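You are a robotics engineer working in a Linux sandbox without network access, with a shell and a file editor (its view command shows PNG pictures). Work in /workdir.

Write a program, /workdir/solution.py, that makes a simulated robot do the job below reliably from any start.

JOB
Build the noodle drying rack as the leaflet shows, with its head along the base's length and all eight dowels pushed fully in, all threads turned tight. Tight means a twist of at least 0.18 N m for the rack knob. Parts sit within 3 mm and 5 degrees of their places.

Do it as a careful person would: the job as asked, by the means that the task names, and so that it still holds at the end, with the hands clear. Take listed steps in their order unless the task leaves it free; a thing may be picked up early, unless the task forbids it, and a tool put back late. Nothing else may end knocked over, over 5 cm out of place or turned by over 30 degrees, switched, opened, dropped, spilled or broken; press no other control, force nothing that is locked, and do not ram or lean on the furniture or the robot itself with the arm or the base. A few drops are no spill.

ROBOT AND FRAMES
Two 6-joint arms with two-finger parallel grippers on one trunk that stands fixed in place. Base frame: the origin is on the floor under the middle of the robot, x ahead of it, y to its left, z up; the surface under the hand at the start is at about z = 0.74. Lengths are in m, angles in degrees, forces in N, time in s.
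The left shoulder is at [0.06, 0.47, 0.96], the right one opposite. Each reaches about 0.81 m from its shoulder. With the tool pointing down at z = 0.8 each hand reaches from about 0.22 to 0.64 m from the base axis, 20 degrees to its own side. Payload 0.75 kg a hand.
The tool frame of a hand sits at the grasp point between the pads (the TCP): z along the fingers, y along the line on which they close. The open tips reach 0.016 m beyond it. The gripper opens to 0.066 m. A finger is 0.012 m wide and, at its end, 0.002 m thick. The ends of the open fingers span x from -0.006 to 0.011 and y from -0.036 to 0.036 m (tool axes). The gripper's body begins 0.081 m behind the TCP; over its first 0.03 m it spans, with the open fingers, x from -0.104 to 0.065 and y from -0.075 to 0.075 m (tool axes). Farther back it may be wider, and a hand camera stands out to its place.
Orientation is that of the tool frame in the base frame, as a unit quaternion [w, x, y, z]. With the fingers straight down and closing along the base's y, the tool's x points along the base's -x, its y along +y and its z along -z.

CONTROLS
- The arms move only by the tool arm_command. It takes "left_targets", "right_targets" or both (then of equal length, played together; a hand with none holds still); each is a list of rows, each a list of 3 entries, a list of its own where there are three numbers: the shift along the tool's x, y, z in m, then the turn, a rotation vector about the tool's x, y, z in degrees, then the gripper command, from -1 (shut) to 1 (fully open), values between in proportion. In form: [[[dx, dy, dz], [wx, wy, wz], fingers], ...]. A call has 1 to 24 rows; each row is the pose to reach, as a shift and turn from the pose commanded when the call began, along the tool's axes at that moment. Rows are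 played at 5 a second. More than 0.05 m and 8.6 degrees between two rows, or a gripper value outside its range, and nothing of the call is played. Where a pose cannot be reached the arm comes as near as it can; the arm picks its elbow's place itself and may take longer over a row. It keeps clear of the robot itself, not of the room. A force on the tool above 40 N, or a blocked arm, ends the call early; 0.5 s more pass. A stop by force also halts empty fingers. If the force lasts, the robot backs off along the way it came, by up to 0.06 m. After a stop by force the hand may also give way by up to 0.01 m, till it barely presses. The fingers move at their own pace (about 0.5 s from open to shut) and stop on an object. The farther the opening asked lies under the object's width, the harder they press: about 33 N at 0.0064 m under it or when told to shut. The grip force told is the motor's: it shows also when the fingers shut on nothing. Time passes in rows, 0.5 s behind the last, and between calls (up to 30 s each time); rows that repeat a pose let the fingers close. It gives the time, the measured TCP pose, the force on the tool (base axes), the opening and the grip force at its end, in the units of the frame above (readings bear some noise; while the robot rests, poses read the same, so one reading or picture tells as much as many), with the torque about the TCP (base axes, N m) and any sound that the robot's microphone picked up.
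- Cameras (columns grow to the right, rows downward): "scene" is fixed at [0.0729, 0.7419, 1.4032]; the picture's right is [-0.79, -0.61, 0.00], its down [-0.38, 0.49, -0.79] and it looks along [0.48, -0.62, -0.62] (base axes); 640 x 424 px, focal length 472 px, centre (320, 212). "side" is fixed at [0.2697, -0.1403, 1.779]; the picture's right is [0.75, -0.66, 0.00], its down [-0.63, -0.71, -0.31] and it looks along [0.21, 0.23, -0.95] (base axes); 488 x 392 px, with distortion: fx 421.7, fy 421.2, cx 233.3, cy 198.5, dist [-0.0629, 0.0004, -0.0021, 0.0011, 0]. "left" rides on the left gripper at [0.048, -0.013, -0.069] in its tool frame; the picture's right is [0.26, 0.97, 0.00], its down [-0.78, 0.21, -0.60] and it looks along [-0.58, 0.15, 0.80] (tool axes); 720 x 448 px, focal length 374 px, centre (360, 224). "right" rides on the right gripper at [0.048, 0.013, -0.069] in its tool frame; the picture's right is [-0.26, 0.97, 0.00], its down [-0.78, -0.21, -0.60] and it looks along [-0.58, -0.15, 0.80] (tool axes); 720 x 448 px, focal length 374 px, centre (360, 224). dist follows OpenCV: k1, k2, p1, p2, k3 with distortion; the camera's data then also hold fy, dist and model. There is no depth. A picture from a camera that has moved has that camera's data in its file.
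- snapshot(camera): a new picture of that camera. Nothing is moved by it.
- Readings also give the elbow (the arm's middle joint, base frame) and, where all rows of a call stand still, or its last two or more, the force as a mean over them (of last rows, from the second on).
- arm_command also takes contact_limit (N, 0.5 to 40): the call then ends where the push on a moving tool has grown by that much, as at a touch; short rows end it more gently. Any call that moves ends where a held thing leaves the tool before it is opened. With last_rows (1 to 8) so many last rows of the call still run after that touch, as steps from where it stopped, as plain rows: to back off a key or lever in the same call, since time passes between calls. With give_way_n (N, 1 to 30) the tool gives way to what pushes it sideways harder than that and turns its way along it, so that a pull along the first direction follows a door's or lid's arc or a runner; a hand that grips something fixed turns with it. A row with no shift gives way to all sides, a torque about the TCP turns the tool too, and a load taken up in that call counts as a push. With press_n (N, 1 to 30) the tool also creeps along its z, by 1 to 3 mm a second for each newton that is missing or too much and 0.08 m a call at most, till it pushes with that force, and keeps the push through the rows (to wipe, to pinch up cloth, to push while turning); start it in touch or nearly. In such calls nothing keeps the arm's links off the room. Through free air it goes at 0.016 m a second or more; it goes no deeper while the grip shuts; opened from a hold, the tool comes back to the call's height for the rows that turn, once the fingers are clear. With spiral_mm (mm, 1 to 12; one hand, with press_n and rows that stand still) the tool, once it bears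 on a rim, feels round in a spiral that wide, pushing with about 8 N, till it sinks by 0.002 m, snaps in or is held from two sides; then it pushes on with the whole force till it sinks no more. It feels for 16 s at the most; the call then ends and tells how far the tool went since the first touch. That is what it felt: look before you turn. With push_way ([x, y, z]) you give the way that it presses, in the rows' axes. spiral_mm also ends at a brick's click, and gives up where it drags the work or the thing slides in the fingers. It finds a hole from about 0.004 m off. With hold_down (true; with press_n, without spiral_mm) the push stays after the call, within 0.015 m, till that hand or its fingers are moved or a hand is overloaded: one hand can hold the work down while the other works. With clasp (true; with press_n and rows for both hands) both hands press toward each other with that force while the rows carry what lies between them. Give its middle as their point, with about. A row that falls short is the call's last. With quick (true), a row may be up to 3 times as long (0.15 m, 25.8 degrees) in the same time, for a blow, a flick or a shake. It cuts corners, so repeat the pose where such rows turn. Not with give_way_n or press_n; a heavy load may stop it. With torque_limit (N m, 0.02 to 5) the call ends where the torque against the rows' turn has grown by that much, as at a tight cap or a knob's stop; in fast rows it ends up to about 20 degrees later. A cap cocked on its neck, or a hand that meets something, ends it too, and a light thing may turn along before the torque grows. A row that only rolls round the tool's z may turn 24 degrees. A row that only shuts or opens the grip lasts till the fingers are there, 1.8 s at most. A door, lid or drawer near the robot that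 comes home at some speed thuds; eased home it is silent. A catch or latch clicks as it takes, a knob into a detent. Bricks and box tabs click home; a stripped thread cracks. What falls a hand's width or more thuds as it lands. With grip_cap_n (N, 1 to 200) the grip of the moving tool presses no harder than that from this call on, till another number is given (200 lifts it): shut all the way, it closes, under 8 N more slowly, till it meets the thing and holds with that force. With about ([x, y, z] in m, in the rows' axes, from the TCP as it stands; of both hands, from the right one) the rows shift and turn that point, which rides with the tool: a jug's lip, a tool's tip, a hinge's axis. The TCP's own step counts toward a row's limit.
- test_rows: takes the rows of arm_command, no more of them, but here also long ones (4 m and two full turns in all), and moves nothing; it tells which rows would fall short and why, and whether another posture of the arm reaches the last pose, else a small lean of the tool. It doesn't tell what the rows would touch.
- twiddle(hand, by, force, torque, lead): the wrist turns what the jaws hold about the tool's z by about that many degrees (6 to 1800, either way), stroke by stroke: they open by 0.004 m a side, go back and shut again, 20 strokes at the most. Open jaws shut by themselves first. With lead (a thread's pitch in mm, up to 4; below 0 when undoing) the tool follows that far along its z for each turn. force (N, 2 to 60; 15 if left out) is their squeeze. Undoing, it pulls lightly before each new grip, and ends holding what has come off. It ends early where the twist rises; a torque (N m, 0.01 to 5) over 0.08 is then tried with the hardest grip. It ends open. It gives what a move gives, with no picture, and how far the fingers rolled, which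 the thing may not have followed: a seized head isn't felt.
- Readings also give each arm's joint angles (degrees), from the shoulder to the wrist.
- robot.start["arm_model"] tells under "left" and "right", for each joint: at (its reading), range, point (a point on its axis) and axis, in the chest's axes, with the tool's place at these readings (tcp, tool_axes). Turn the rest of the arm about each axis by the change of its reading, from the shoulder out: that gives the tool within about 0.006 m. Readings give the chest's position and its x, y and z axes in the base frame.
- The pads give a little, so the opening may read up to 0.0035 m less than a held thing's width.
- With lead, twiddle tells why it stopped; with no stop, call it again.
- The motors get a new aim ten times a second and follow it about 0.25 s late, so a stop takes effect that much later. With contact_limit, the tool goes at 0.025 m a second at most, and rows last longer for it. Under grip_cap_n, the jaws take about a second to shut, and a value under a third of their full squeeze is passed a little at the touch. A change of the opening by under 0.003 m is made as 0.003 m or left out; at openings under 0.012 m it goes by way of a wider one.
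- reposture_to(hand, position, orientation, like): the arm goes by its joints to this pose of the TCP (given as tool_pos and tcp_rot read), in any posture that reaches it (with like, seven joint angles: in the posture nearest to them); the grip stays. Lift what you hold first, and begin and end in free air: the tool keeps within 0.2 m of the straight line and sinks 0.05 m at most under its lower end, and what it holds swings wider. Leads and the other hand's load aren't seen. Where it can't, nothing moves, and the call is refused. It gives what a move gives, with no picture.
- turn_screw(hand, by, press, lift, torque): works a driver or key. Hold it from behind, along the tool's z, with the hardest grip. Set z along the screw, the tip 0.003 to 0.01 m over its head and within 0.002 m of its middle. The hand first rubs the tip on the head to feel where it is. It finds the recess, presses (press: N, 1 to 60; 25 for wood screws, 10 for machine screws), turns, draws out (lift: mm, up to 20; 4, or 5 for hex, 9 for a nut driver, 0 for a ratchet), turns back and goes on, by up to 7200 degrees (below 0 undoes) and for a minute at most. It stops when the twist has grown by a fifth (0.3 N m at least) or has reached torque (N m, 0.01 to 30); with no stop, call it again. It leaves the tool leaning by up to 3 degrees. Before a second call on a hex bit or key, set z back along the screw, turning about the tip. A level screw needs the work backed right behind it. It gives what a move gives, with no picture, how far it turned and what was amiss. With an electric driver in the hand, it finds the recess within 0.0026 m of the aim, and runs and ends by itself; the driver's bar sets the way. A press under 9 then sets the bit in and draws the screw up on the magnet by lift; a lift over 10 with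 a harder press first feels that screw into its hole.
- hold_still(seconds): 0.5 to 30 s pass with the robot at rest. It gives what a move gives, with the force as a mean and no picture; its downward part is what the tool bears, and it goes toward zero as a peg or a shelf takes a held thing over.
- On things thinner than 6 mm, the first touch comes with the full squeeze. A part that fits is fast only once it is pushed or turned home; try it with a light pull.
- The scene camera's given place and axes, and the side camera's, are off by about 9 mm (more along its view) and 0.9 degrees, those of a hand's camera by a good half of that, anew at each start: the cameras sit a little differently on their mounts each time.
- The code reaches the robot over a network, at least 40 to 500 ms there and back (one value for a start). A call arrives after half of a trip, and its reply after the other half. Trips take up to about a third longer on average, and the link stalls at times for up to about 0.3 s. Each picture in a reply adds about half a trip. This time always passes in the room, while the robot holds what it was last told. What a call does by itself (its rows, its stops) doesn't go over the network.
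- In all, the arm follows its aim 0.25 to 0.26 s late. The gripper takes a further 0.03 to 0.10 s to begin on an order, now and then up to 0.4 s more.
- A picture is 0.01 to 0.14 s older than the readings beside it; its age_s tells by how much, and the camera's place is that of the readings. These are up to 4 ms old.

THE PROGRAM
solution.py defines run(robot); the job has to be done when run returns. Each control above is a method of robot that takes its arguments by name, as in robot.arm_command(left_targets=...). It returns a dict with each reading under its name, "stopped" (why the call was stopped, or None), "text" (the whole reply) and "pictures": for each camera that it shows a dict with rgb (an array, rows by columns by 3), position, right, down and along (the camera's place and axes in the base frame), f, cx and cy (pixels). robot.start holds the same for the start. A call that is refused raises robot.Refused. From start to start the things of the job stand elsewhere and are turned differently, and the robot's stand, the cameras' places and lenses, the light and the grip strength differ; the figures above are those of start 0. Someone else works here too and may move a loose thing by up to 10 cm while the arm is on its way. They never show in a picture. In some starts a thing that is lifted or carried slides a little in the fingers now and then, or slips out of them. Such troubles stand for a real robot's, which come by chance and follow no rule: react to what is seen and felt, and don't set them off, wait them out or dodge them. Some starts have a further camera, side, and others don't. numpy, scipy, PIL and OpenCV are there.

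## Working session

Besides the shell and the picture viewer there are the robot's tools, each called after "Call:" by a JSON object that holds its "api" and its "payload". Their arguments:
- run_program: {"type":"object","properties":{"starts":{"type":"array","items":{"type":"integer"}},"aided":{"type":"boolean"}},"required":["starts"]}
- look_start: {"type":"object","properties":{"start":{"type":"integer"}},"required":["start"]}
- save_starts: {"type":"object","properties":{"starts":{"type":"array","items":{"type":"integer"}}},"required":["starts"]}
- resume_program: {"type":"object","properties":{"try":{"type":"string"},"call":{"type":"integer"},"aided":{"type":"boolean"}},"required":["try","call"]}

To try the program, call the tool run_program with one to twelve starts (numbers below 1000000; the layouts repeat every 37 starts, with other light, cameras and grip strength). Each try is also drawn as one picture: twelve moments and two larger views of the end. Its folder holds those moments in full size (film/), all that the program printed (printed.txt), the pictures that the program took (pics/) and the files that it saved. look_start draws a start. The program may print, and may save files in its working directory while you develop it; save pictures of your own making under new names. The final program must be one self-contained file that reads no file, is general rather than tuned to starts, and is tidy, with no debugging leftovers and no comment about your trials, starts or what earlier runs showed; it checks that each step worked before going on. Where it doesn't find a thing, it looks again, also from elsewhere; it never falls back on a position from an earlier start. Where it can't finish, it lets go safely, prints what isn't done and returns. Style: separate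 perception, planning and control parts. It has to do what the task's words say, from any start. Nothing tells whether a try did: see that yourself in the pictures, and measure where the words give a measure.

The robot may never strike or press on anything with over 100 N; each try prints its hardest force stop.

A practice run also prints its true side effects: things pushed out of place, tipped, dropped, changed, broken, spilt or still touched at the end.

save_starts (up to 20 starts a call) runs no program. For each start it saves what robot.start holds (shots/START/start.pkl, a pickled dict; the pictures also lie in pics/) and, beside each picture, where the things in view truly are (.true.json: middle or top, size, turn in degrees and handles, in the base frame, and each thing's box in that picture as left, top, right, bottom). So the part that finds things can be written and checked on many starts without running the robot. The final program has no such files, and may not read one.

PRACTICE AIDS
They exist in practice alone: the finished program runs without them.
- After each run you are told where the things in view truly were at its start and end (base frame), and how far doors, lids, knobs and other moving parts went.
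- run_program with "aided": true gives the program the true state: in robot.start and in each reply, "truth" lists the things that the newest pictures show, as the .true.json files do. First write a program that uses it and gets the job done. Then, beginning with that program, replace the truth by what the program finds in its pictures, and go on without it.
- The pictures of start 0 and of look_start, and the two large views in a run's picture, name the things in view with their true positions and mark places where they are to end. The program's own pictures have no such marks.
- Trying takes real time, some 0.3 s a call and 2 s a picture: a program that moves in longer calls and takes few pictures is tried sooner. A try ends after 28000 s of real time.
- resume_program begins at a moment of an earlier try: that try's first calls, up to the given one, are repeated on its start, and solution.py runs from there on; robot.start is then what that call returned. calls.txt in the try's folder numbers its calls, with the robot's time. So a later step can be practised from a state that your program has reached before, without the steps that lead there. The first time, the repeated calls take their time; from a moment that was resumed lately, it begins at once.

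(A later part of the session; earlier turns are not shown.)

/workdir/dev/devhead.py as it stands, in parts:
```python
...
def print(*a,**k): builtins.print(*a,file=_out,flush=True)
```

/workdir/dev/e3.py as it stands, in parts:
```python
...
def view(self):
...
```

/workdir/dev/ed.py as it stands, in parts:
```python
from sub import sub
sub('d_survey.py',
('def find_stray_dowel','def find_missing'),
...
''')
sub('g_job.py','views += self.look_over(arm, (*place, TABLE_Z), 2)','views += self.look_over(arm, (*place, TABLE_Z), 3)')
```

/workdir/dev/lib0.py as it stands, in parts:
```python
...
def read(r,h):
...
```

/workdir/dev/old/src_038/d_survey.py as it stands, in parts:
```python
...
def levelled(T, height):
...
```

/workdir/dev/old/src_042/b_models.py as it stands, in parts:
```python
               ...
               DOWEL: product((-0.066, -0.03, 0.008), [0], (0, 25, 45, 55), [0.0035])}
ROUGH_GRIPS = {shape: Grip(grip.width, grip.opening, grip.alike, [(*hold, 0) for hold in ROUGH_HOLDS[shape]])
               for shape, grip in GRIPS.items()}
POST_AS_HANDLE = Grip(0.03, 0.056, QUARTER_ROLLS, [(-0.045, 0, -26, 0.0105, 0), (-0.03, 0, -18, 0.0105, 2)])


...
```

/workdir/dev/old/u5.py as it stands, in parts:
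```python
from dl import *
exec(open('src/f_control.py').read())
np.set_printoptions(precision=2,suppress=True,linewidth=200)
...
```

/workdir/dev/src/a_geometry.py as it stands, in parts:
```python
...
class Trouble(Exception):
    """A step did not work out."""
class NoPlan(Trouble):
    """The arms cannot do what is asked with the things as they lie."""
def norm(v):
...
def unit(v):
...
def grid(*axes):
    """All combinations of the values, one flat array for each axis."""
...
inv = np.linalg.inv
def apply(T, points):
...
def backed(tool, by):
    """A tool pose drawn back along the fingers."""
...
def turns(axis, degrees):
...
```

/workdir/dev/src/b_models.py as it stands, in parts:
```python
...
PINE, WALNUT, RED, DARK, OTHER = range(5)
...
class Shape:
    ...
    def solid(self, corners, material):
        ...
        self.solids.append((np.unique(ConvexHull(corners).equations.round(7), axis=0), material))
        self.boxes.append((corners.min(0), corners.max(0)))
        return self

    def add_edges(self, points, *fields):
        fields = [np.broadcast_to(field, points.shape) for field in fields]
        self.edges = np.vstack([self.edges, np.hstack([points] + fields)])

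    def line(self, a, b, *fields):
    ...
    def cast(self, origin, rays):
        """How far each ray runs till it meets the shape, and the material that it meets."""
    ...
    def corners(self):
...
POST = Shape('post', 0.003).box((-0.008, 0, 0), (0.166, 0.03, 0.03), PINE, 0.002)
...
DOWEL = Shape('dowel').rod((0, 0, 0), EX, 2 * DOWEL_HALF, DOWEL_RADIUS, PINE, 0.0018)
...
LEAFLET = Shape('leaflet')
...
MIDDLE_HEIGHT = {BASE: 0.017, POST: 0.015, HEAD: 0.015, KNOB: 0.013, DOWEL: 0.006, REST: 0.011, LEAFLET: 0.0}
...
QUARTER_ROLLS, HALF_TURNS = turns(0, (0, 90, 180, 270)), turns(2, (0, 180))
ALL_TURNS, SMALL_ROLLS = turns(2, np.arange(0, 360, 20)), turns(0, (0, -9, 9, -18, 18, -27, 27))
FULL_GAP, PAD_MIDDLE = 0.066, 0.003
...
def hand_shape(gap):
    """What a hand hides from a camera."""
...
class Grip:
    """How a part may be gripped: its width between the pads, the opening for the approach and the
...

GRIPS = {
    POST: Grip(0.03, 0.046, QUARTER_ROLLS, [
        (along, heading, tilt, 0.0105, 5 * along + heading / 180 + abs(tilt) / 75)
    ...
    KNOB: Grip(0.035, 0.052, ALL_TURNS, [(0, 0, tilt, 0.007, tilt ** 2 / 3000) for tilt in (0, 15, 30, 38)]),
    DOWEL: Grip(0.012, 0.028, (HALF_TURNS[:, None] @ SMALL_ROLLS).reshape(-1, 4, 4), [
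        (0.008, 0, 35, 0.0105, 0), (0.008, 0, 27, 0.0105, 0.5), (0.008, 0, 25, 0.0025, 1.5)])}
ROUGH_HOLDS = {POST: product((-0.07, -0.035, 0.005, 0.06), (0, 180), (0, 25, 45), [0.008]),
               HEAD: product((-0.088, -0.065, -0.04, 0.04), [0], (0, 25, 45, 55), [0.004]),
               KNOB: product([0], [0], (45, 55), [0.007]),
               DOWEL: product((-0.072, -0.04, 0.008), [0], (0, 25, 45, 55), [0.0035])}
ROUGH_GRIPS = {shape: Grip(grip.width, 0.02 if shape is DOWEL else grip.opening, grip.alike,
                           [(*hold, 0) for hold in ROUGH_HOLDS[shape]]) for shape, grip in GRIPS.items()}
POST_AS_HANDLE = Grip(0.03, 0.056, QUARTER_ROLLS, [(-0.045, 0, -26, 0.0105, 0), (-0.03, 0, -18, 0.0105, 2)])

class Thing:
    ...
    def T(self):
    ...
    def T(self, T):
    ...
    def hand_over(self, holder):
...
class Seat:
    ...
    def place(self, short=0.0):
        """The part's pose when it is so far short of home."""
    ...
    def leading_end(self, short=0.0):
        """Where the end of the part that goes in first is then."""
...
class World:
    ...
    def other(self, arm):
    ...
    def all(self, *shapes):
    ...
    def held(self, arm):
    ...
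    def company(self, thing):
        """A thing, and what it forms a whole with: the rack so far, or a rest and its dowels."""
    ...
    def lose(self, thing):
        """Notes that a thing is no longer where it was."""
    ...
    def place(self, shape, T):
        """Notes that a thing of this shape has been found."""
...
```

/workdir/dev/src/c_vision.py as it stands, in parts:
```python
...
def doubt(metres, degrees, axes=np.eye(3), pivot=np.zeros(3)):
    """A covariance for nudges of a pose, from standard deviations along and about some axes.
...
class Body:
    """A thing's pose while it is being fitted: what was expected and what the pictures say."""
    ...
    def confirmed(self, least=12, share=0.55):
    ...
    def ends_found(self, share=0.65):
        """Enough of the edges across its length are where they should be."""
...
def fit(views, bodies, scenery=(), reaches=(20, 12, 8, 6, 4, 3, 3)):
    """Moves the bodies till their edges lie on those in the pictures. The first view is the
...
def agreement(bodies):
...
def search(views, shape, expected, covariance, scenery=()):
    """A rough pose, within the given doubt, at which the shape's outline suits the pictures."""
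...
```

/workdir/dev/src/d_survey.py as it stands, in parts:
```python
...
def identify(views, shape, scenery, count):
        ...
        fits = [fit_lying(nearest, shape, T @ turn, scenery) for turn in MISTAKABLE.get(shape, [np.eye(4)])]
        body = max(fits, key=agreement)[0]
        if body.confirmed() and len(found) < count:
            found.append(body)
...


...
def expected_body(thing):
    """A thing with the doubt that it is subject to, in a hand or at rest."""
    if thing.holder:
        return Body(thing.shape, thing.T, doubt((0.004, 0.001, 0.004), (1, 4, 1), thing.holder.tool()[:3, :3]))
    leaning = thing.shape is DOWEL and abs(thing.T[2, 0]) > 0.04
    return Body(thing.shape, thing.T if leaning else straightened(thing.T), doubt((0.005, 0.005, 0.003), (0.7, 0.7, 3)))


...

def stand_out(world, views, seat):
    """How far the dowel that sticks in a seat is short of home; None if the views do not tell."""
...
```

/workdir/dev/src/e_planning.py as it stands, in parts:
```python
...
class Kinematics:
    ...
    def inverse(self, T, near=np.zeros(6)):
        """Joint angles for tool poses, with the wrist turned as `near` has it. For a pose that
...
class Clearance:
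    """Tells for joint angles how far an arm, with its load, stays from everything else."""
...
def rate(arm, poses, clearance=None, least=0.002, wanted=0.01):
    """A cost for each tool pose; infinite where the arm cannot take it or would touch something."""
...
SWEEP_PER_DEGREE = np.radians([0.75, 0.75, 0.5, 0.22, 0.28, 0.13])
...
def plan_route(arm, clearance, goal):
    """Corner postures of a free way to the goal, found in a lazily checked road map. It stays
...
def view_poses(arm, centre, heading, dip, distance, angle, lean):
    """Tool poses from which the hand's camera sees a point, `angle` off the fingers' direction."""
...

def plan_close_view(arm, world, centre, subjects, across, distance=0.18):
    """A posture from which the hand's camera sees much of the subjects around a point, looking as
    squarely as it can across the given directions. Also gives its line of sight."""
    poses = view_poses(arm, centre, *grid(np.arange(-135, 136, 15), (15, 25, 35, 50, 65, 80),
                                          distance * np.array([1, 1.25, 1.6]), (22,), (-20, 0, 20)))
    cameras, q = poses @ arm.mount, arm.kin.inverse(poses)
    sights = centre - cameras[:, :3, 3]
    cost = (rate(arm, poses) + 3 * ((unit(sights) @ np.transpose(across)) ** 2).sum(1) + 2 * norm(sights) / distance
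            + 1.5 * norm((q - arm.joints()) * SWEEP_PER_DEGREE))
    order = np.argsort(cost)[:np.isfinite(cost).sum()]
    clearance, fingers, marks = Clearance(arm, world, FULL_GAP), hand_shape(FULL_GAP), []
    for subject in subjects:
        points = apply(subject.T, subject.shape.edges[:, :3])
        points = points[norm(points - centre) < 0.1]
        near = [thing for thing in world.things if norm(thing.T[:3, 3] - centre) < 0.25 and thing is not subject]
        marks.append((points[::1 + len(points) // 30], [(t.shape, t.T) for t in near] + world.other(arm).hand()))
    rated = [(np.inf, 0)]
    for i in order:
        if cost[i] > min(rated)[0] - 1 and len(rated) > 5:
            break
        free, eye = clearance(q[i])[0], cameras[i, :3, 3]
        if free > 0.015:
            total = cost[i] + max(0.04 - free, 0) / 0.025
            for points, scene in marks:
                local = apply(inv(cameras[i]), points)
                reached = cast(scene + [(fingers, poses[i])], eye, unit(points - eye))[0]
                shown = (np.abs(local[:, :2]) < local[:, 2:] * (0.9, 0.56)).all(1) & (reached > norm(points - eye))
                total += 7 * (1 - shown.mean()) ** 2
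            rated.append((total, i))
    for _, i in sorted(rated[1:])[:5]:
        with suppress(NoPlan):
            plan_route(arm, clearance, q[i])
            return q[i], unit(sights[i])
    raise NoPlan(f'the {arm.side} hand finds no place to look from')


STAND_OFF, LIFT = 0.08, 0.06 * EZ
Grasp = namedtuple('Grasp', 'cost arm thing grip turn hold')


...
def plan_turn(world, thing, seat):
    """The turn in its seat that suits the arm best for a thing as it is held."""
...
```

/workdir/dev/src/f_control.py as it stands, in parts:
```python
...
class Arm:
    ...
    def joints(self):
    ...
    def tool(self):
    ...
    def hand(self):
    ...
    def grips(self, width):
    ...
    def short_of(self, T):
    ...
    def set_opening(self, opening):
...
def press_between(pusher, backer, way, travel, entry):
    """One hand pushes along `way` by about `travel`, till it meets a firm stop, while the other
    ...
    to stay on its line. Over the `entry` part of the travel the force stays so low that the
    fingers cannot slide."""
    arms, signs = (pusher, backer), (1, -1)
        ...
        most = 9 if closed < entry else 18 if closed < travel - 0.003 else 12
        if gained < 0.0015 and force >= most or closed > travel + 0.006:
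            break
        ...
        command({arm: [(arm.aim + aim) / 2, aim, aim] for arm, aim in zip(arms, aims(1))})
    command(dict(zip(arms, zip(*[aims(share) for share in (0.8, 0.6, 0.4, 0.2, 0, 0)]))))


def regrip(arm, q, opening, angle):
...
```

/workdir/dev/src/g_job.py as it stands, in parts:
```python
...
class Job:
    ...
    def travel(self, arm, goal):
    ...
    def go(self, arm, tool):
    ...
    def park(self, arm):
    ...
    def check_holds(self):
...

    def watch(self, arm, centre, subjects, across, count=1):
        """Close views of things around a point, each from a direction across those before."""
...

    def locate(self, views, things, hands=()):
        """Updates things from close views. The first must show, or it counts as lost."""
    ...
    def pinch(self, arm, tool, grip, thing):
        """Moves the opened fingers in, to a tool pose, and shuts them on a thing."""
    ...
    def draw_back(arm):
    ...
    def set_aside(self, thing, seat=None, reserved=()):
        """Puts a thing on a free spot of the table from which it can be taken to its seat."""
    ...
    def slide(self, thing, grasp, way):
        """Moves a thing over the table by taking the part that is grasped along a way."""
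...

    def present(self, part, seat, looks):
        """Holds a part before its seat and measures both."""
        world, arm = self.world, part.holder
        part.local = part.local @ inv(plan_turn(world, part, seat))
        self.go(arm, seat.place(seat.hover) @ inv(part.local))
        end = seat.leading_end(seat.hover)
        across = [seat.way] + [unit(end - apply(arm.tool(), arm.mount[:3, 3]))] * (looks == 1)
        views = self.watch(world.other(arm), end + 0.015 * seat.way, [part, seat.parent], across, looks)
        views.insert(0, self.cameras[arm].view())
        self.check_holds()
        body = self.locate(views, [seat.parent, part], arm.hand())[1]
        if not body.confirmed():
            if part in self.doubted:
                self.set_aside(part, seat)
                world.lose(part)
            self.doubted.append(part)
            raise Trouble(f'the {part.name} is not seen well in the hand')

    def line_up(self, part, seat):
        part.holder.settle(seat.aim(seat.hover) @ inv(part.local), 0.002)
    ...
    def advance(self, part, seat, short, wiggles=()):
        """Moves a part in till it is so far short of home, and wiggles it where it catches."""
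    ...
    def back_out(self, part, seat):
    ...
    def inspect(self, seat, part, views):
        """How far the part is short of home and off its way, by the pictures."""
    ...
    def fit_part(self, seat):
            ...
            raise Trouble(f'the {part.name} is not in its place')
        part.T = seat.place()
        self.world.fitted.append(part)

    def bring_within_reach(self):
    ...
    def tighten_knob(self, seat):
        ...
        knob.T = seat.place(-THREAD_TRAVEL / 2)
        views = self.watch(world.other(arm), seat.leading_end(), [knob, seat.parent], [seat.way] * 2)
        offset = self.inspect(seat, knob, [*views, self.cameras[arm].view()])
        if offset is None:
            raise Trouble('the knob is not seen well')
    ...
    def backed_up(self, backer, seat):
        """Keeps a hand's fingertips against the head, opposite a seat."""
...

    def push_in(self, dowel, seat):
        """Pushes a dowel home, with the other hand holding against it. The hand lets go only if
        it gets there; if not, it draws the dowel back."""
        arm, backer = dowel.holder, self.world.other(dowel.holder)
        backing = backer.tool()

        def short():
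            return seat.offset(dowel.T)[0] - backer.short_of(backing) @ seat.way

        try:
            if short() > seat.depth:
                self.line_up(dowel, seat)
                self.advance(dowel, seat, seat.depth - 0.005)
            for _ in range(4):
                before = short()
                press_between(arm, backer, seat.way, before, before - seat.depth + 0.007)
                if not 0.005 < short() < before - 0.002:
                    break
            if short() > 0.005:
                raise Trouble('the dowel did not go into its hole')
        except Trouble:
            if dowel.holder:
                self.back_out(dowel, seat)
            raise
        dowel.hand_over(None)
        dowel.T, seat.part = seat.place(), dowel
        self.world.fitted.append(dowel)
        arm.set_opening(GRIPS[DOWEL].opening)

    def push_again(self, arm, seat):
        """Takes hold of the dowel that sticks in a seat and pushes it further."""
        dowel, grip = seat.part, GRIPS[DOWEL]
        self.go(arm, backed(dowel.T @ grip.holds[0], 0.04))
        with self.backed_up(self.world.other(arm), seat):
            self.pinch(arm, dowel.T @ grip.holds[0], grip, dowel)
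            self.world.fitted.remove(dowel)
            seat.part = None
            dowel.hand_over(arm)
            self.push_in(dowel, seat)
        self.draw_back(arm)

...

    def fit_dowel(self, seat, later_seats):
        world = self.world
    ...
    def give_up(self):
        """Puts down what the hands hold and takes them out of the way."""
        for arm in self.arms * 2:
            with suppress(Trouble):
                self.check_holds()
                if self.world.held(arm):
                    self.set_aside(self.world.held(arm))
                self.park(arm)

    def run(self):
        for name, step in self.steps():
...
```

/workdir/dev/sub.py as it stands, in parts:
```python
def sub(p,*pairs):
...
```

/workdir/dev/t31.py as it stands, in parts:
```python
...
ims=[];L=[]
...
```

View /workdir/v/m.jpg

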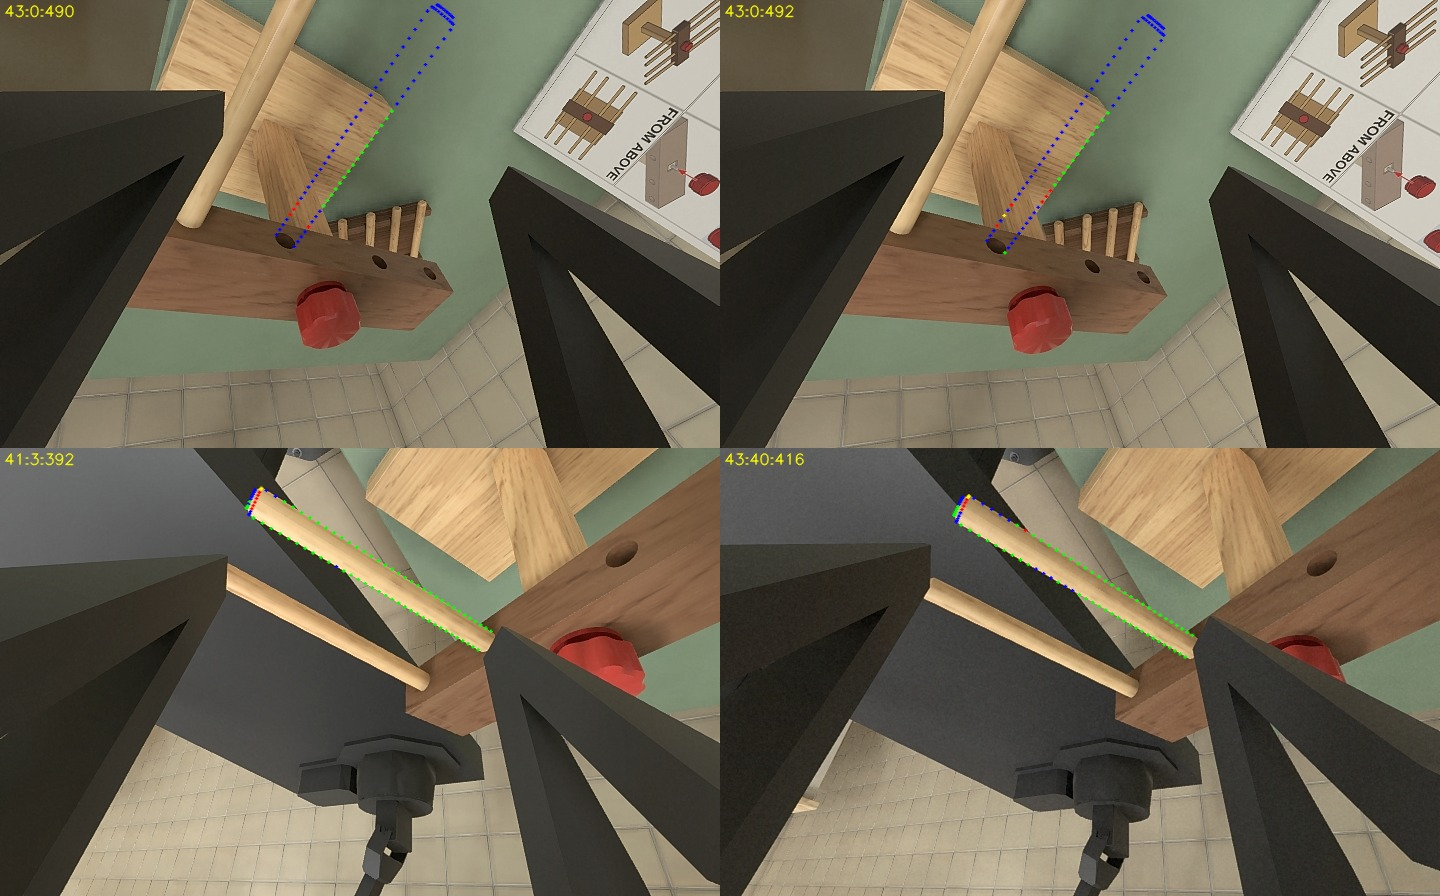

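```bash
cd /workdir/dev; python - <<'EOF'
import re,glob,collections
P=collections.defaultdict(list); T=[]
for f in sorted(glob.glob('/workdir/runs/04[0123]_start*/out.txt')):
    L=open(f).read().split('\n')
    for a,b in zip(L,L[1:]):
        if '] present' in b:
            m=re.search(r'\[(\d+)\] measure .*deg (post|head|knob|dowel) (\d+)/(\d+)x(\d+)/(\d+)',a)
            if m: P[m[2]].append((int(m[5])/max(int(m[6]),1),f.split('/')[3],m[1],m[0][-16:]))
    for a in L:
        m=re.search(r'\[(\d+)\] measure dowel (\d+)/(\d+)x(\d+)/(\d+).*dowel rest',a)
        if m: T.append((int(m[4])/max(int(m[5]),1),f.split('/')[3],m[1],m[0][:40]))
for k,v in P.items(): print(k,len(v),*sorted(v)[:7],sep='\n   ')
print(len(T),*sorted(T)[:14],sep='\n')
EOF
grep -h "\] press" ../runs/04[0123]_start*/out.txt | python -c "
import sys,re,collections
c=collections.Counter(); 
for l in sys.stdin:
    s=re.findall(r'(\d+):(-?[\d.]+)',l); tr=float(l.split('press')[1].split('|')[0])
    if s:
        f=max(int(a) for a,b in s); c[f]+=1
        if f<12: print(l.strip()[:200])
print(c)"
```

```text
post
   36
   (0.2631578947368421, '042_start33', '67', 'ost 201/224x5/19')
   (0.45, '042_start26', '76', 'ost 214/244x9/20')
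   (0.4666666666666667, '043_start49', '73', 'ost 184/210x7/15')
   (0.47058823529411764, '043_start51', '113', 'ost 176/193x8/17')
   (0.4782608695652174, '041_start33', '74', 'st 198/223x11/23')
   (0.5263157894736842, '041_start19', '69', 'st 186/207x10/19')
   (0.5454545454545454, '042_start43', '73', 'ost 127/143x6/11')
head
   33
   (0.8061674008810573, '042_start26', '165', ' 385/437x183/227')
   (0.8365384615384616, '042_start34', '144', ' 356/431x174/208')
   (0.8898678414096917, '041_start35', '175', ' 414/443x202/227')
   (0.890625, '042_start32', '141', ' 384/416x171/192')
   (0.9123505976095617, '042_start44', '174', ' 456/490x229/251')
   (0.9132653061224489, '043_start49', '165', ' 373/409x179/196')
   (0.9282700421940928, '043_start38', '162', ' 411/436x220/237')
knob
   33
   (0.6328125, '042_start44', '198', 'b 100/150x81/128')
   (0.7232142857142857, '041_start32', '172', 'b 125/161x81/112')
   (0.7457627118644068, '042_start33', '204', 'b 109/148x88/118')
   (0.75, '042_start32', '181', 'b 118/158x81/108')
   (0.7565217391304347, '043_start37', '251', 'b 129/163x87/115')
   (0.7586206896551724, '042_start2', '160', 'b 133/163x88/116')
   (0.7589285714285714, '041_start3', '194', 'b 110/138x85/112')
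dowel
   251
   (0.07692307692307693, '042_start43', '383', 'dowel 39/62x1/13')
   (0.14285714285714285, '043_start0', '465', 'dowel 49/68x2/14')
   (0.15384615384615385, '042_start43', '340', 'dowel 30/53x2/13')
   (0.3125, '041_start35', '418', 'dowel 61/77x5/16')
   (0.35294117647058826, '043_start37', '415', 'dowel 60/78x6/17')
   (0.375, '041_start0', '512', 'dowel 76/92x6/16')
   (0.4375, '041_start0', '539', 'dowel 71/85x7/16')
256
(0.0, '041_start24', '457', '[457] measure dowel 57/62x0/1 d=[-0.3 -0')
(0.0, '041_start24', '578', '[578] measure dowel 52/54x0/0 d=[ 1.6 -1')
(0.0, '041_start32', '370', '[370] measure dowel 52/69x0/10 d=[-0.9  ')
(0.0, '043_start50', '617', '[617] measure dowel 20/71x0/10 d=[ 4.9 -')
(0.0, '043_start51', '613', '[613] measure dowel 3/65x0/11 d=[ 1.2 -0')
(0.2, '043_start51', '710', '[710] measure dowel 65/73x2/10 d=[-1.8  ')
(0.2727272727272727, '043_start0', '452', '[452] measure dowel 56/65x3/11 d=[ 0.1 -')
(0.3333333333333333, '041_start24', '532', '[532] measure dowel 65/70x2/6 d=[ 2.1 -1')
(0.36363636363636365, '043_start0', '419', '[419] measure dowel 56/63x4/11 d=[-0.4 -')
(0.45454545454545453, '043_start51', '597', '[597] measure dowel 68/74x5/11 d=[0.  2.')
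(0.6, '042_start41', '619', '[619] measure dowel 60/63x3/5 d=[-0.1 -2')
(0.6, '042_start42', '545', '[545] measure dowel 67/71x6/10 d=[ 0.2 -')
(0.8, '042_start41', '579', '[579] measure dowel 67/69x8/10 d=[-0.8 -')
(0.8181818181818182, '043_start39', '285', '[285] measure dowel 58/61x9/11 d=[-0.4  ')
[533] press 34.1 | 3:0.3 6:0.2 9:0.3 9:0.4 | drift [1.2 0.5 1.3]
[558] press 20.5 | 3:0.2 6:0.7 9:1.1 9:1.0 | drift [1.2 1.5 1.8]
[616] press 25.3 | 3:0.1 6:-0.0 9:-0.1 9:-0.2 | drift [1.2 0.4 0.5]
[678] press 24.4 | 3:0.3 6:0.6 9:0.5 9:-0.1 | drift [1.1 3.  0.7]
[391] press 21.3 | 3:0.1 6:0.2 9:0.4 9:0.1 | drift [1.5 1.1 0.7]
[389] press 22.6 | 3:0.1 6:0.0 9:-0.1 9:-0.2 | drift [1.2 1.4 0.6]
[480] press 20.6 | 3:0.2 6:0.4 9:0.8 9:1.1 | drift [0.9 0.9 0.3]
[361] press 22.5 | 3:-0.0 6:0.2 9:0.3 9:0.3 | drift [0.6 1.5 0.3]
[571] press 21.9 | 3:0.1 6:0.4 9:0.5 9:3.5 | drift [1.3 1.3 1.2]
[523] press 21.5 | 3:0.0 6:-0.0 9:0.4 9:0.1 | drift [0.6 0.9 1.1]
[477] press 22.0 | 3:0.1 6:0.4 9:0.7 9:3.6 | drift [0.9 1.1 1. ]
[505] press 20.5 | 3:-0.0 6:0.1 9:0.0 9:0.3 | drift [1.2 1.4 0.6]
[484] press 16.8 | 3:3.6 3:6.9 3:10.3 3:14.6 3:18.5 3:22.2 3:25.4 3:26.5 | drift [2.4 1.4 1. ]
[712] press 20.4 | 3:0.1 6:0.3 9:0.4 9:3.8 | drift [1.  1.4 1.1]
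[514] press 24.7 | 3:0.0 6:0.0 9:-0.1 9:-0.1 | drift [1.6 1.  0.5]
[694] press 24.8 | 3:0.0 6:0.2 9:0.5 9:0.5 | drift [0.6 0.9 0.5]
[432] press 22.1 | 3:0.0 6:0.1 9:0.1 9:0.1 | drift [1.  1.1 0.4]
[560] press 21.2 | 3:-0.5 6:-0.4 9:-0.5 9:-0.4 | drift [0.5 0.6 0.8]
[574] press 23.7 | 3:-0.1 6:-0.2 9:-0.1 9:-0.0 | drift [0.5 0.6 0.4]
[634] press 23.0 | 3:0.0 6:-0.1 9:0.2 9:-0.2 | drift [0.7 1.8 0.3]
Counter({12: 230, 9: 19, 18: 7, 15: 2, 3: 1})
```

```bash
cd /workdir/dev; export OMP_NUM_THREADS=1; grep -A9 "\[383\] measure" ../runs/042_start43/out.txt | cut -c1-200;  grep -A9 "\[340\] measure" ../runs/042_start43/out.txt | cut -c1-200; python t31.py 42:43:383 42:43:340 41:35:418
```

```text
   [383] measure head 101/108x12/12 d=[ 0.9 -0.  -0.2] 0.1deg dowel 39/62x1/13 d=[-0.5  0.6 -2. ] 0.4deg relerr [-0.2  5.6 -0.9]
   [379-383] present [46.92  3.34]
   [385] measure head 150/176x100/101 d=[-0.7 -0.2  0.2] 0.2deg
   [394-395] advance want 18 got [20.19  1.83]
   [404] press 20.7 | 3:3.6 3:8.6 3:15.5 3:17.4 3:17.5 6:17.4 9:17.4 12:18.6 12:18.7 | drift [2.8 3.1 1.6]
   [410] measure head 101/101x61/61 d=[-0.4 -0.5 -0.3] 0.3deg
   [407-410] check_dowel True 0.0
== 10 dowel 4 into the left side call 410 t=884.5 real 812
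   [412] measure dowel 61/61x11/11 d=[-0.5  0.1  1. ] 0.2deg dowel rest 59/66x21/27 d=[ 0.4 -0.5  0.2] 0.2deg relerr [ 1.1 -2.2 -2.8]
   [414] measure dowel 64/64x10/10 d=[-0.6 -0.5 -0.8] 0.1deg
   [340] measure head 113/127x13/24 d=[-1.1  0.6  0.1] 0.3deg dowel 30/53x2/13 d=[-0.5  0.6 -2. ] 0.2deg relerr [ 1.   3.3 -0.1]
   [336-340] present [46.79  2.28]
   [342] measure head 163/179x97/97 d=[ 0.6 -1.1 -0.3] 0.1deg
   [351-352] advance want 18 got [18.08  1.96]
   [362] press 18.4 | 3:2.6 3:5.1 3:9.1 3:14.1 3:16.5 3:16.5 6:16.6 9:16.8 12:16.9 12:16.6 | drift [2.3 1.8 1. ]
   [368] measure head 197/198x109/110 d=[ 0.2 -0.2 -0. ] 0.8deg
   [365-368] check_dowel True 0.0
== 9 dowel 3 into the left side call 368 t=801.9 real 722
   [370] measure dowel 59/62x9/10 d=[-0.8  0.4  0.5] 0.3deg dowel rest 59/65x28/34 d=[-0.   0.2  0.2] 0.2deg
   [374] measure dowel 65/65x9/9 d=[ 0.1 -0.6 -0.5] 0.1deg
42:43:383 [('head', np.int64(101), np.int64(108), np.int64(12), 12), ('dowel', np.int64(39), np.int64(62), np.int64(1), 13)]
42:43:340 [('head', np.int64(114), np.int64(127), np.int64(13), 24), ('dowel', np.int64(29), np.int64(52), np.int64(2), 13)]
41:35:418 [('head', np.int64(114), np.int64(137), np.int64(21), 38), ('dowel', np.int64(62), np.int64(77), np.int64(5), 16)]
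```

View /workdir/v/m.jpg

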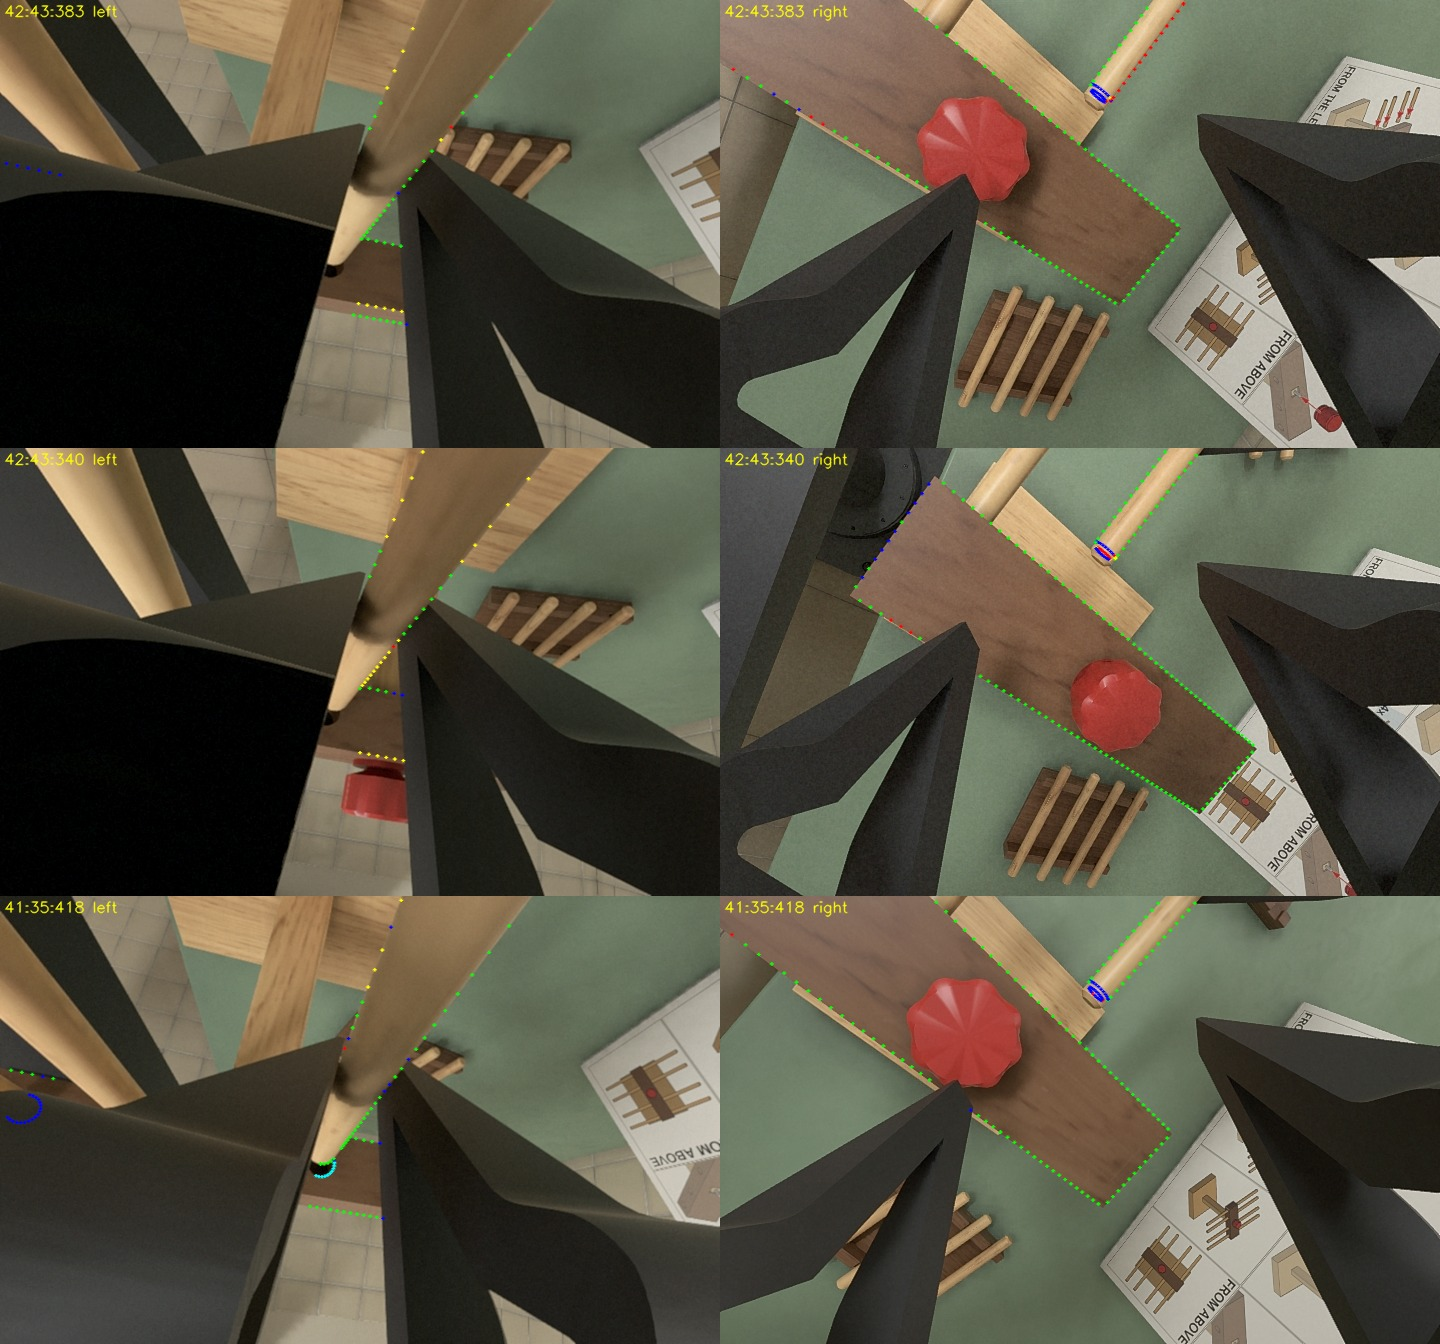

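```bash
cd /workdir/dev; python - <<'EOF'
from sub import sub
sub('b_models.py',
'''        self.boxes.append((corners.min(0), corners.max(0)))
        return self
''','''        self.boxes.append((corners.min(0), corners.max(0)))
        return self

    @property
    def material(self):
        return self.solids[0][1]
''',
'''        if thing.holder:
            thing.hand_over(None)
            thing.T = levelled(thing.T, MIDDLE_HEIGHT[thing.shape])
        self.lost += self.company(thing)
''','''        self.lost += [thing] if thing.holder else self.company(thing)
        if thing.holder:
            thing.hand_over(None)
            thing.T = levelled(thing.T, MIDDLE_HEIGHT[thing.shape])

    def put_in(self, part, seat):
        """Notes that a part has been left in its seat."""
        part.holder, part.local, seat.part = None, seat.place(), part
        self.lost = [thing for thing in self.lost if thing is not part]
        self.fitted.append(part)

    def take_out(self, seat):
        self.fitted.remove(seat.part)
        seat.part = None
''',
("ROUGH_GRIPS = {shape","POST_AS_HANDLE"),
'''ROUGH_GRIPS = {shape: Grip(grip.width, grip.opening, grip.alike, [(*hold, 0) for hold in ROUGH_HOLDS[shape]])
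               for shape, grip in GRIPS.items()}
ROUGH_GRIPS[DOWEL].opening, ROUGH_GRIPS[DOWEL].alike = 0.02, both_ways(turns(0, (0, -20, 20, -40, 40)))
''',
"DOWEL: Grip(0.012, 0.028, (HALF_TURNS[:, None] @ SMALL_ROLLS).reshape(-1, 4, 4), [","DOWEL: Grip(0.012, 0.028, both_ways(SMALL_ROLLS), [",
'''GRIPS = {
    POST''','''def both_ways(rolls):
    return (HALF_TURNS[:, None] @ rolls).reshape(-1, 4, 4)


GRIPS = {
    POST''')
sub('e_planning.py',
('def plan_close_view','STAND_OFF, LIFT'),
'''def plan_close_view(arm, world, centre, subjects, across, distance=0.18):
    """A posture from which the hand's camera sees much of the subjects around a point, looking as
    squarely as it can across the given directions. The first subject should stand out from what
    is behind it, which it does not before the leaflet's drawings or before its own kind of wood."""
    poses = view_poses(arm, centre, *grid(np.arange(-135, 136, 15), (15, 25, 35, 50, 65, 80),
                                          distance * np.array([1, 1.25, 1.6]), (22,), (-20, 0, 20)))
    cameras, q = poses @ arm.mount, arm.kin.inverse(poses)
    sights = centre - cameras[:, :3, 3]
    along = (unit(sights) @ np.transpose(across)) ** 2
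    cost = (rate(arm, poses) + 3 * along.sum(1) + 5 * (along > 0.88).any(1) + 2 * norm(sights) / distance
            + 1.5 * norm((q - arm.joints()) * SWEEP_PER_DEGREE))
    clearance, fingers, marks = Clearance(arm, world, FULL_GAP), hand_shape(FULL_GAP), []
    far = [thing for thing in world.things if norm(thing.T[:3, 3] - centre) > 0.25 and thing.shape is not LEAFLET]
    for subject in subjects:
        points = apply(subject.T, subject.shape.edges[:, :3])
        points = points[norm(points - centre) < 0.1]
        marks.append((points[::1 + len(points) // 30], world.scenery([subject, *far]) + world.other(arm).hand(),
                      (OTHER, subject.shape.material) if subject is subjects[0] else ()))
    rated = [(np.inf, 0)]
    for i in np.argsort(cost)[:np.isfinite(cost).sum()]:
        if cost[i] > min(rated)[0] - 1 and len(rated) > 5:
            break
        free, eye = clearance(q[i])[0], cameras[i, :3, 3]
        if free > 0.015:
            total = cost[i] + max(0.04 - free, 0) / 0.025
            for points, scene, confusing in marks:
                local = apply(inv(cameras[i]), points)
                reached, met = cast(scene + [(fingers, poses[i])], eye, unit(points - eye))
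                shown = (np.abs(local[:, :2]) < local[:, 2:] * (0.9, 0.56)).all(1) & (reached > norm(points - eye))
                total += 7 * (1 - shown.mean()) ** 2 + 4 * (np.isin(met, confusing) | ~shown).mean() * len(confusing) / 2
            rated.append((total, i))
    for _, i in sorted(rated[1:])[:5]:
        with suppress(NoPlan):
            plan_route(arm, clearance, q[i])
            return q[i]
    raise NoPlan(f'the {arm.side} hand finds no place to look from')


''')
sub('f_control.py',
'''    fingers cannot slide."""''','''    fingers cannot slide. Tells whether it met a stop at all."""''',
"if gained < 0.0015 and force >= most or closed > travel + 0.006:","if gained < 0.0015 and force >= most or closed > travel + (0.006 if force >= 9 else 0.02):",
'''for share in (0.8, 0.6, 0.4, 0.2, 0, 0)]))))
''','''for share in (0.8, 0.6, 0.4, 0.2, 0, 0)]))))
    return force >= 9
''')
sub('g_job.py',
('    def watch(self','    def locate'),
'''    def watch(self, arm, centre, subjects, across, earlier=()):
        """A close view of things around a point, across some directions and the earlier views."""
        sights = [unit(centre - view.T[:3, 3]) for view in earlier]
        self.travel(arm, plan_close_view(arm, self.world, centre, subjects, [*across, *sights]))
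        return self.cameras[arm].view()

''',
('    def present(self','    def line_up'),
'''    def present(self, part, seat, looks):
        """Holds a part before its seat and measures both, with so many looks by the other hand or,
        if need be, two more."""
        world, arm = self.world, part.holder
        part.local = part.local @ inv(plan_turn(world, part, seat))
        self.go(arm, seat.place(seat.hover) @ inv(part.local))
        views, centre = [self.cameras[arm].view()], seat.leading_end(seat.hover - 0.015)
        for _ in range(looks + 2):
            views.append(self.watch(world.other(arm), centre, [part, seat.parent], [seat.way], views))
            self.check_holds()
            if len(views) > looks:
                body = self.locate(views, [seat.parent, part], arm.hand())[1]
                if body.confirmed() and body.ends_found(0.35):
                    return
        self.set_aside(part, seat)
        world.lose(part)
        raise Trouble(f'the {part.name} is not seen well in the hand')

''',
'''        part.T = seat.place()
        self.world.fitted.append(part)
''','''        self.world.put_in(part, seat)
''',
'''        views = self.watch(world.other(arm), seat.leading_end(), [knob, seat.parent], [seat.way] * 2)
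        offset = self.inspect(seat, knob, [*views, self.cameras[arm].view()])
''','''        view = self.watch(world.other(arm), seat.leading_end(), [knob, seat.parent], [seat.way] * 2)
        offset = self.inspect(seat, knob, [view, self.cameras[arm].view()])
''',
('    def push_in(self','    def fit_dowel'),
'''    def push_in(self, dowel, seat):
        """Pushes a dowel home, with the other hand holding against it. The hand lets go only if
        it gets there; if not, it draws the dowel back. One that has left the fingers may still stick."""
        arm, backer, grip = dowel.holder, self.world.other(dowel.holder), GRIPS[DOWEL]
        backing = backer.tool()

        def short():
            return seat.offset(dowel.T)[0] - backer.short_of(backing) @ seat.way

        try:
            if short() > seat.depth:
                self.line_up(dowel, seat)
                self.advance(dowel, seat, seat.depth - 0.005)
            for _ in range(4):
                before = short()
                stopped = press_between(arm, backer, seat.way, before, before - seat.depth + 0.007)
                if not 0.005 < short() < before - 0.002:
                    break
            if short() > 0.005 or not stopped:
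                raise Trouble('the dowel did not go into its hole')
        except Trouble:
            if arm.grips(grip.width):
                self.back_out(dowel, seat)
                raise
        self.world.put_in(dowel, seat)
        arm.set_opening(grip.opening)

    def push_again(self, arm, seat):
        """Takes hold of the dowel that sticks in a seat and pushes it further."""
        dowel, grip = seat.part, GRIPS[DOWEL]
        self.go(arm, backed(dowel.T @ grip.holds[0], 0.04))
        with self.backed_up(self.world.other(arm), seat):
            self.pinch(arm, dowel.T @ grip.holds[0], grip, dowel)
            self.world.take_out(seat)
            dowel.hand_over(arm)
            self.push_in(dowel, seat)
        self.draw_back(arm)

    def check_dowel(self, arm, seat):
        """Tells whether the dowel that sticks in a seat is fully in. It takes two views that
        agree to say that it is not."""
        world, dowel, views, shorts = self.world, seat.part, [], []
        self.park(world.other(arm))
        for _ in range(5):
            views.append(self.watch(arm, seat.place(0.025)[:3, 3], [dowel, seat.parent], [seat.way] * 3, views))
            self.locate(views[-1:], [seat.parent])
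            short = stand_out(world, views[-1], seat)
            if short is None:
                continue
            if short < 0.0012 or any(abs(short - earlier) < 0.002 for earlier in shorts):
                dowel.T = seat.place(max(short, 0))
                return short < 0.0012
            shorts.append(short)
        if shorts:
            raise Trouble("the dowel's end is not seen well")
        world.take_out(seat)
        world.lose(dowel)
        raise Trouble('the dowel does not stick in its hole')

''',
'''        for arm in self.arms * 2:
            with suppress(Trouble):
                self.check_holds()
                if self.world.held(arm):
                    self.set_aside(self.world.held(arm))
                self.park(arm)
''','''        for arm in self.arms * 2:
            with suppress(Trouble):
                self.check_holds()
                if self.world.held(arm):
                    self.set_aside(self.world.held(arm))
            with suppress(Trouble):
                self.park(arm)
''')
sub('d_survey.py',
('def stand_out',''),
'''def stand_out(world, view, seat):
    """How far the dowel that sticks in a seat is short of home; None if the view does not tell."""
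    home = seat.place()
    mouth = seat.leading_end(seat.depth) - home[:3, 3]
    covariance = doubt((0.01, 0.0001, 0.0001), (0.01, 1.5, 1.5), home[:3, :3], mouth)
    scenery = world.scenery([seat.part])
    guesses = (home, search([view], DOWEL, home, covariance, scenery))
    body, = max((fit([view], [Body(DOWEL, home, covariance, T)], scenery) for T in guesses), key=agreement)
    if body.confirmed(24) and body.ends_found(0.55) and sum(body.crosswise) >= 4:
        return seat.offset(body.T)[0]
    return None
''',
'''        body = max(fits, key=agreement)[0]
''','''        body = max(fits, key=lambda bodies: agreement(bodies[:1]))[0]
''')
EOF
for r in 0 37 38 39 40 45 46 47 48 49 50 51; do echo "#$r"; grep "find_missing" ../runs/043_start$r/out.txt | cut -c1-200 | head -12; done; cat t27.py
```

```text
#0
   [56] find_missing: still {} []
   [356] find_missing: still {} [('dowel', 0.554, 0.287, 0.767, 92)]
   [416] find_missing: still {} [('dowel', 0.461, 0.342, 0.764, 93)]
   [449] find_missing: still {} [('dowel', 0.46, 0.35, 0.764, 93), ('dowel', 0.517, 0.348, 0.751, 93), ('dowel', 0.553, 0.286, 0.767, 91), ('dowel', 0.536, 0.349, 0.764, 93)]
   [681] find_missing: still {} [('dowel', 0.619, -0.364, 0.746, 143)]
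   [747] find_missing: still {} [('dowel', 0.642, -0.198, 0.765, 129), ('dowel', 0.619, -0.213, 0.751, 120), ('dowel', 0.57, -0.242, 0.764, 120)]
#37
   [55] find_missing: still {} []
#38
   [55] find_missing: still {} []
   [406] find_missing: still {} [('dowel', 0.546, 0.303, 0.764, 94)]
   [564] find_missing: still {} [('dowel', 0.403, -0.248, 0.767, 101)]
#39
   [54] find_missing: still {} []
   [598] find_missing: still {} [('dowel', 0.54, -0.21, 0.762, 87)]
#40
   [52] find_missing: still {} []
   [377] find_missing: still {} [('dowel', 0.509, 0.365, 0.764, 97), ('dowel', 0.566, 0.371, 0.751, 97), ('dowel', 0.623, 0.378, 0.764, 97), ('dowel', 0.585, 0.373, 0.764, 97)]
   [436] find_missing: still {} [('dowel', 0.586, 0.374, 0.764, 97), ('dowel', 0.566, 0.372, 0.751, 97), ('dowel', 0.623, 0.378, 0.764, 97)]
#45
   [52] find_missing: still {} []
   [322] find_missing: still {} [('dowel', 0.581, 0.29, 0.764, 73), ('dowel', 0.636, 0.273, 0.751, 73), ('dowel', 0.692, 0.256, 0.764, 73), ('dowel', 0.655, 0.267, 0.764, 73), ('dowel', 0.619, 0.278, 
   [636] find_missing: still {} [('dowel', 0.585, -0.343, 0.764, 74), ('dowel', 0.53, -0.327, 0.751, 74)]
#46
   [53] find_missing: still {} []
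   [364] find_missing: still {} [('dowel', 0.53, 0.318, 0.764, 75), ('dowel', 0.512, 0.323, 0.751, 76), ('dowel', 0.495, 0.327, 0.764, 76), ('dowel', 0.458, 0.337, 0.764, 76)]
   [510] find_missing: still {} [('dowel', 0.424, -0.098, 0.746, 76)]
#47
   [57] find_missing: still {} []
   [374] find_missing: still {} [('dowel', 0.362, 0.102, 0.746, 91)]
   [605] find_missing: still {} [('dowel', 0.563, -0.379, 0.766, 109), ('dowel', 0.541, -0.42, 0.751, 104), ('dowel', 0.522, -0.425, 0.764, 104)]
#48
   [56] find_missing: still {} []
   [381] find_missing: still {} [('dowel', 0.54, 0.233, 0.769, 77), ('dowel', 0.51, 0.241, 0.751, 77), ('dowel', 0.53, 0.236, 0.764, 77), ('dowel', 0.492, 0.245, 0.764, 77), ('dowel', 0.455, 0.254, 0.
   [454] find_missing: still {} [('dowel', 0.457, 0.254, 0.764, 77), ('dowel', 0.511, 0.24, 0.751, 77), ('dowel', 0.542, 0.235, 0.767, 76), ('dowel', 0.53, 0.236, 0.764, 77)]
#49
   [55] find_missing: still {} []
   [143] find_missing: still {} [('head', 0.377, -0.124, 0.755, 114)]
   [340] find_missing: still {} [('dowel', 0.528, 0.333, 0.764, 92), ('dowel', 0.547, 0.333, 0.751, 92), ('dowel', 0.604, 0.334, 0.764, 92), ('dowel', 0.566, 0.333, 0.764, 92), ('dowel', 0.49, 0.331, 
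   [450] find_missing: still {} [('dowel', 0.565, 0.334, 0.764, 92), ('dowel', 0.546, 0.334, 0.751, 92), ('dowel', 0.603, 0.335, 0.764, 92)]
   [593] find_missing: still {} [('dowel', 0.528, -0.177, 0.764, 64)]
#50
   [57] find_missing: still {} []
   [614] find_missing: still {} [('dowel', 0.508, 0.306, 0.764, 74)]
   [633] find_missing: still {'dowel rest': 1} [('dowel', 0.445, -0.01, 0.765, 119)]
   [639] find_missing: still {} [('dowel', 0.45, 0.317, 0.751, 72)]
   [655] find_missing: still {'dowel': 1} []
   [662] find_missing: still {'dowel': 1} []
   [695] find_missing: still {} [('dowel', 0.708, -0.127, 0.754, 146)]
#51
   [53] find_missing: still {'dowel rest': 1, 'dowel': 4} []
   [90] find_missing: still {} []
   [526] find_missing: still {} [('dowel', 0.455, -0.207, 0.755, 85)]
   [545] find_missing: still {} [('dowel', 0.581, 0.335, 0.764, 84)]
   [594] find_missing: still {} [('dowel', 0.592, -0.258, 0.764, -95)]
   [610] find_missing: still {} [('dowel', 0.543, 0.339, 0.764, 84), ('dowel', 0.61, -0.261, 0.751, 85)]
   [626] find_missing: still {'dowel rest': 1} [('dowel', 0.402, 0.015, 0.749, 9), ('dowel', 0.595, -0.252, 0.764, 84)]
   [635] find_missing: still {'dowel rest': 1} []
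   [672] find_missing: still {'dowel rest': 1} []
   [708] find_missing: still {} [('dowel', 0.524, 0.341, 0.751, 84)]
from rp import *
r=sys.argv[1]; st0,LOG=pickle.load(open(rundir(r)+'/log.pkl','rb'))
last=None
for i,(name,a,rep) in enumerate(LOG):
    for x in rep.get('truth',[]):
        if x['name']==sys.argv[2] and name=='snapshot':
            k={q:v for q,v in x.items() if q not in('box','name','size')}
            if k!=last: print(i+1,k)
            last=k
```

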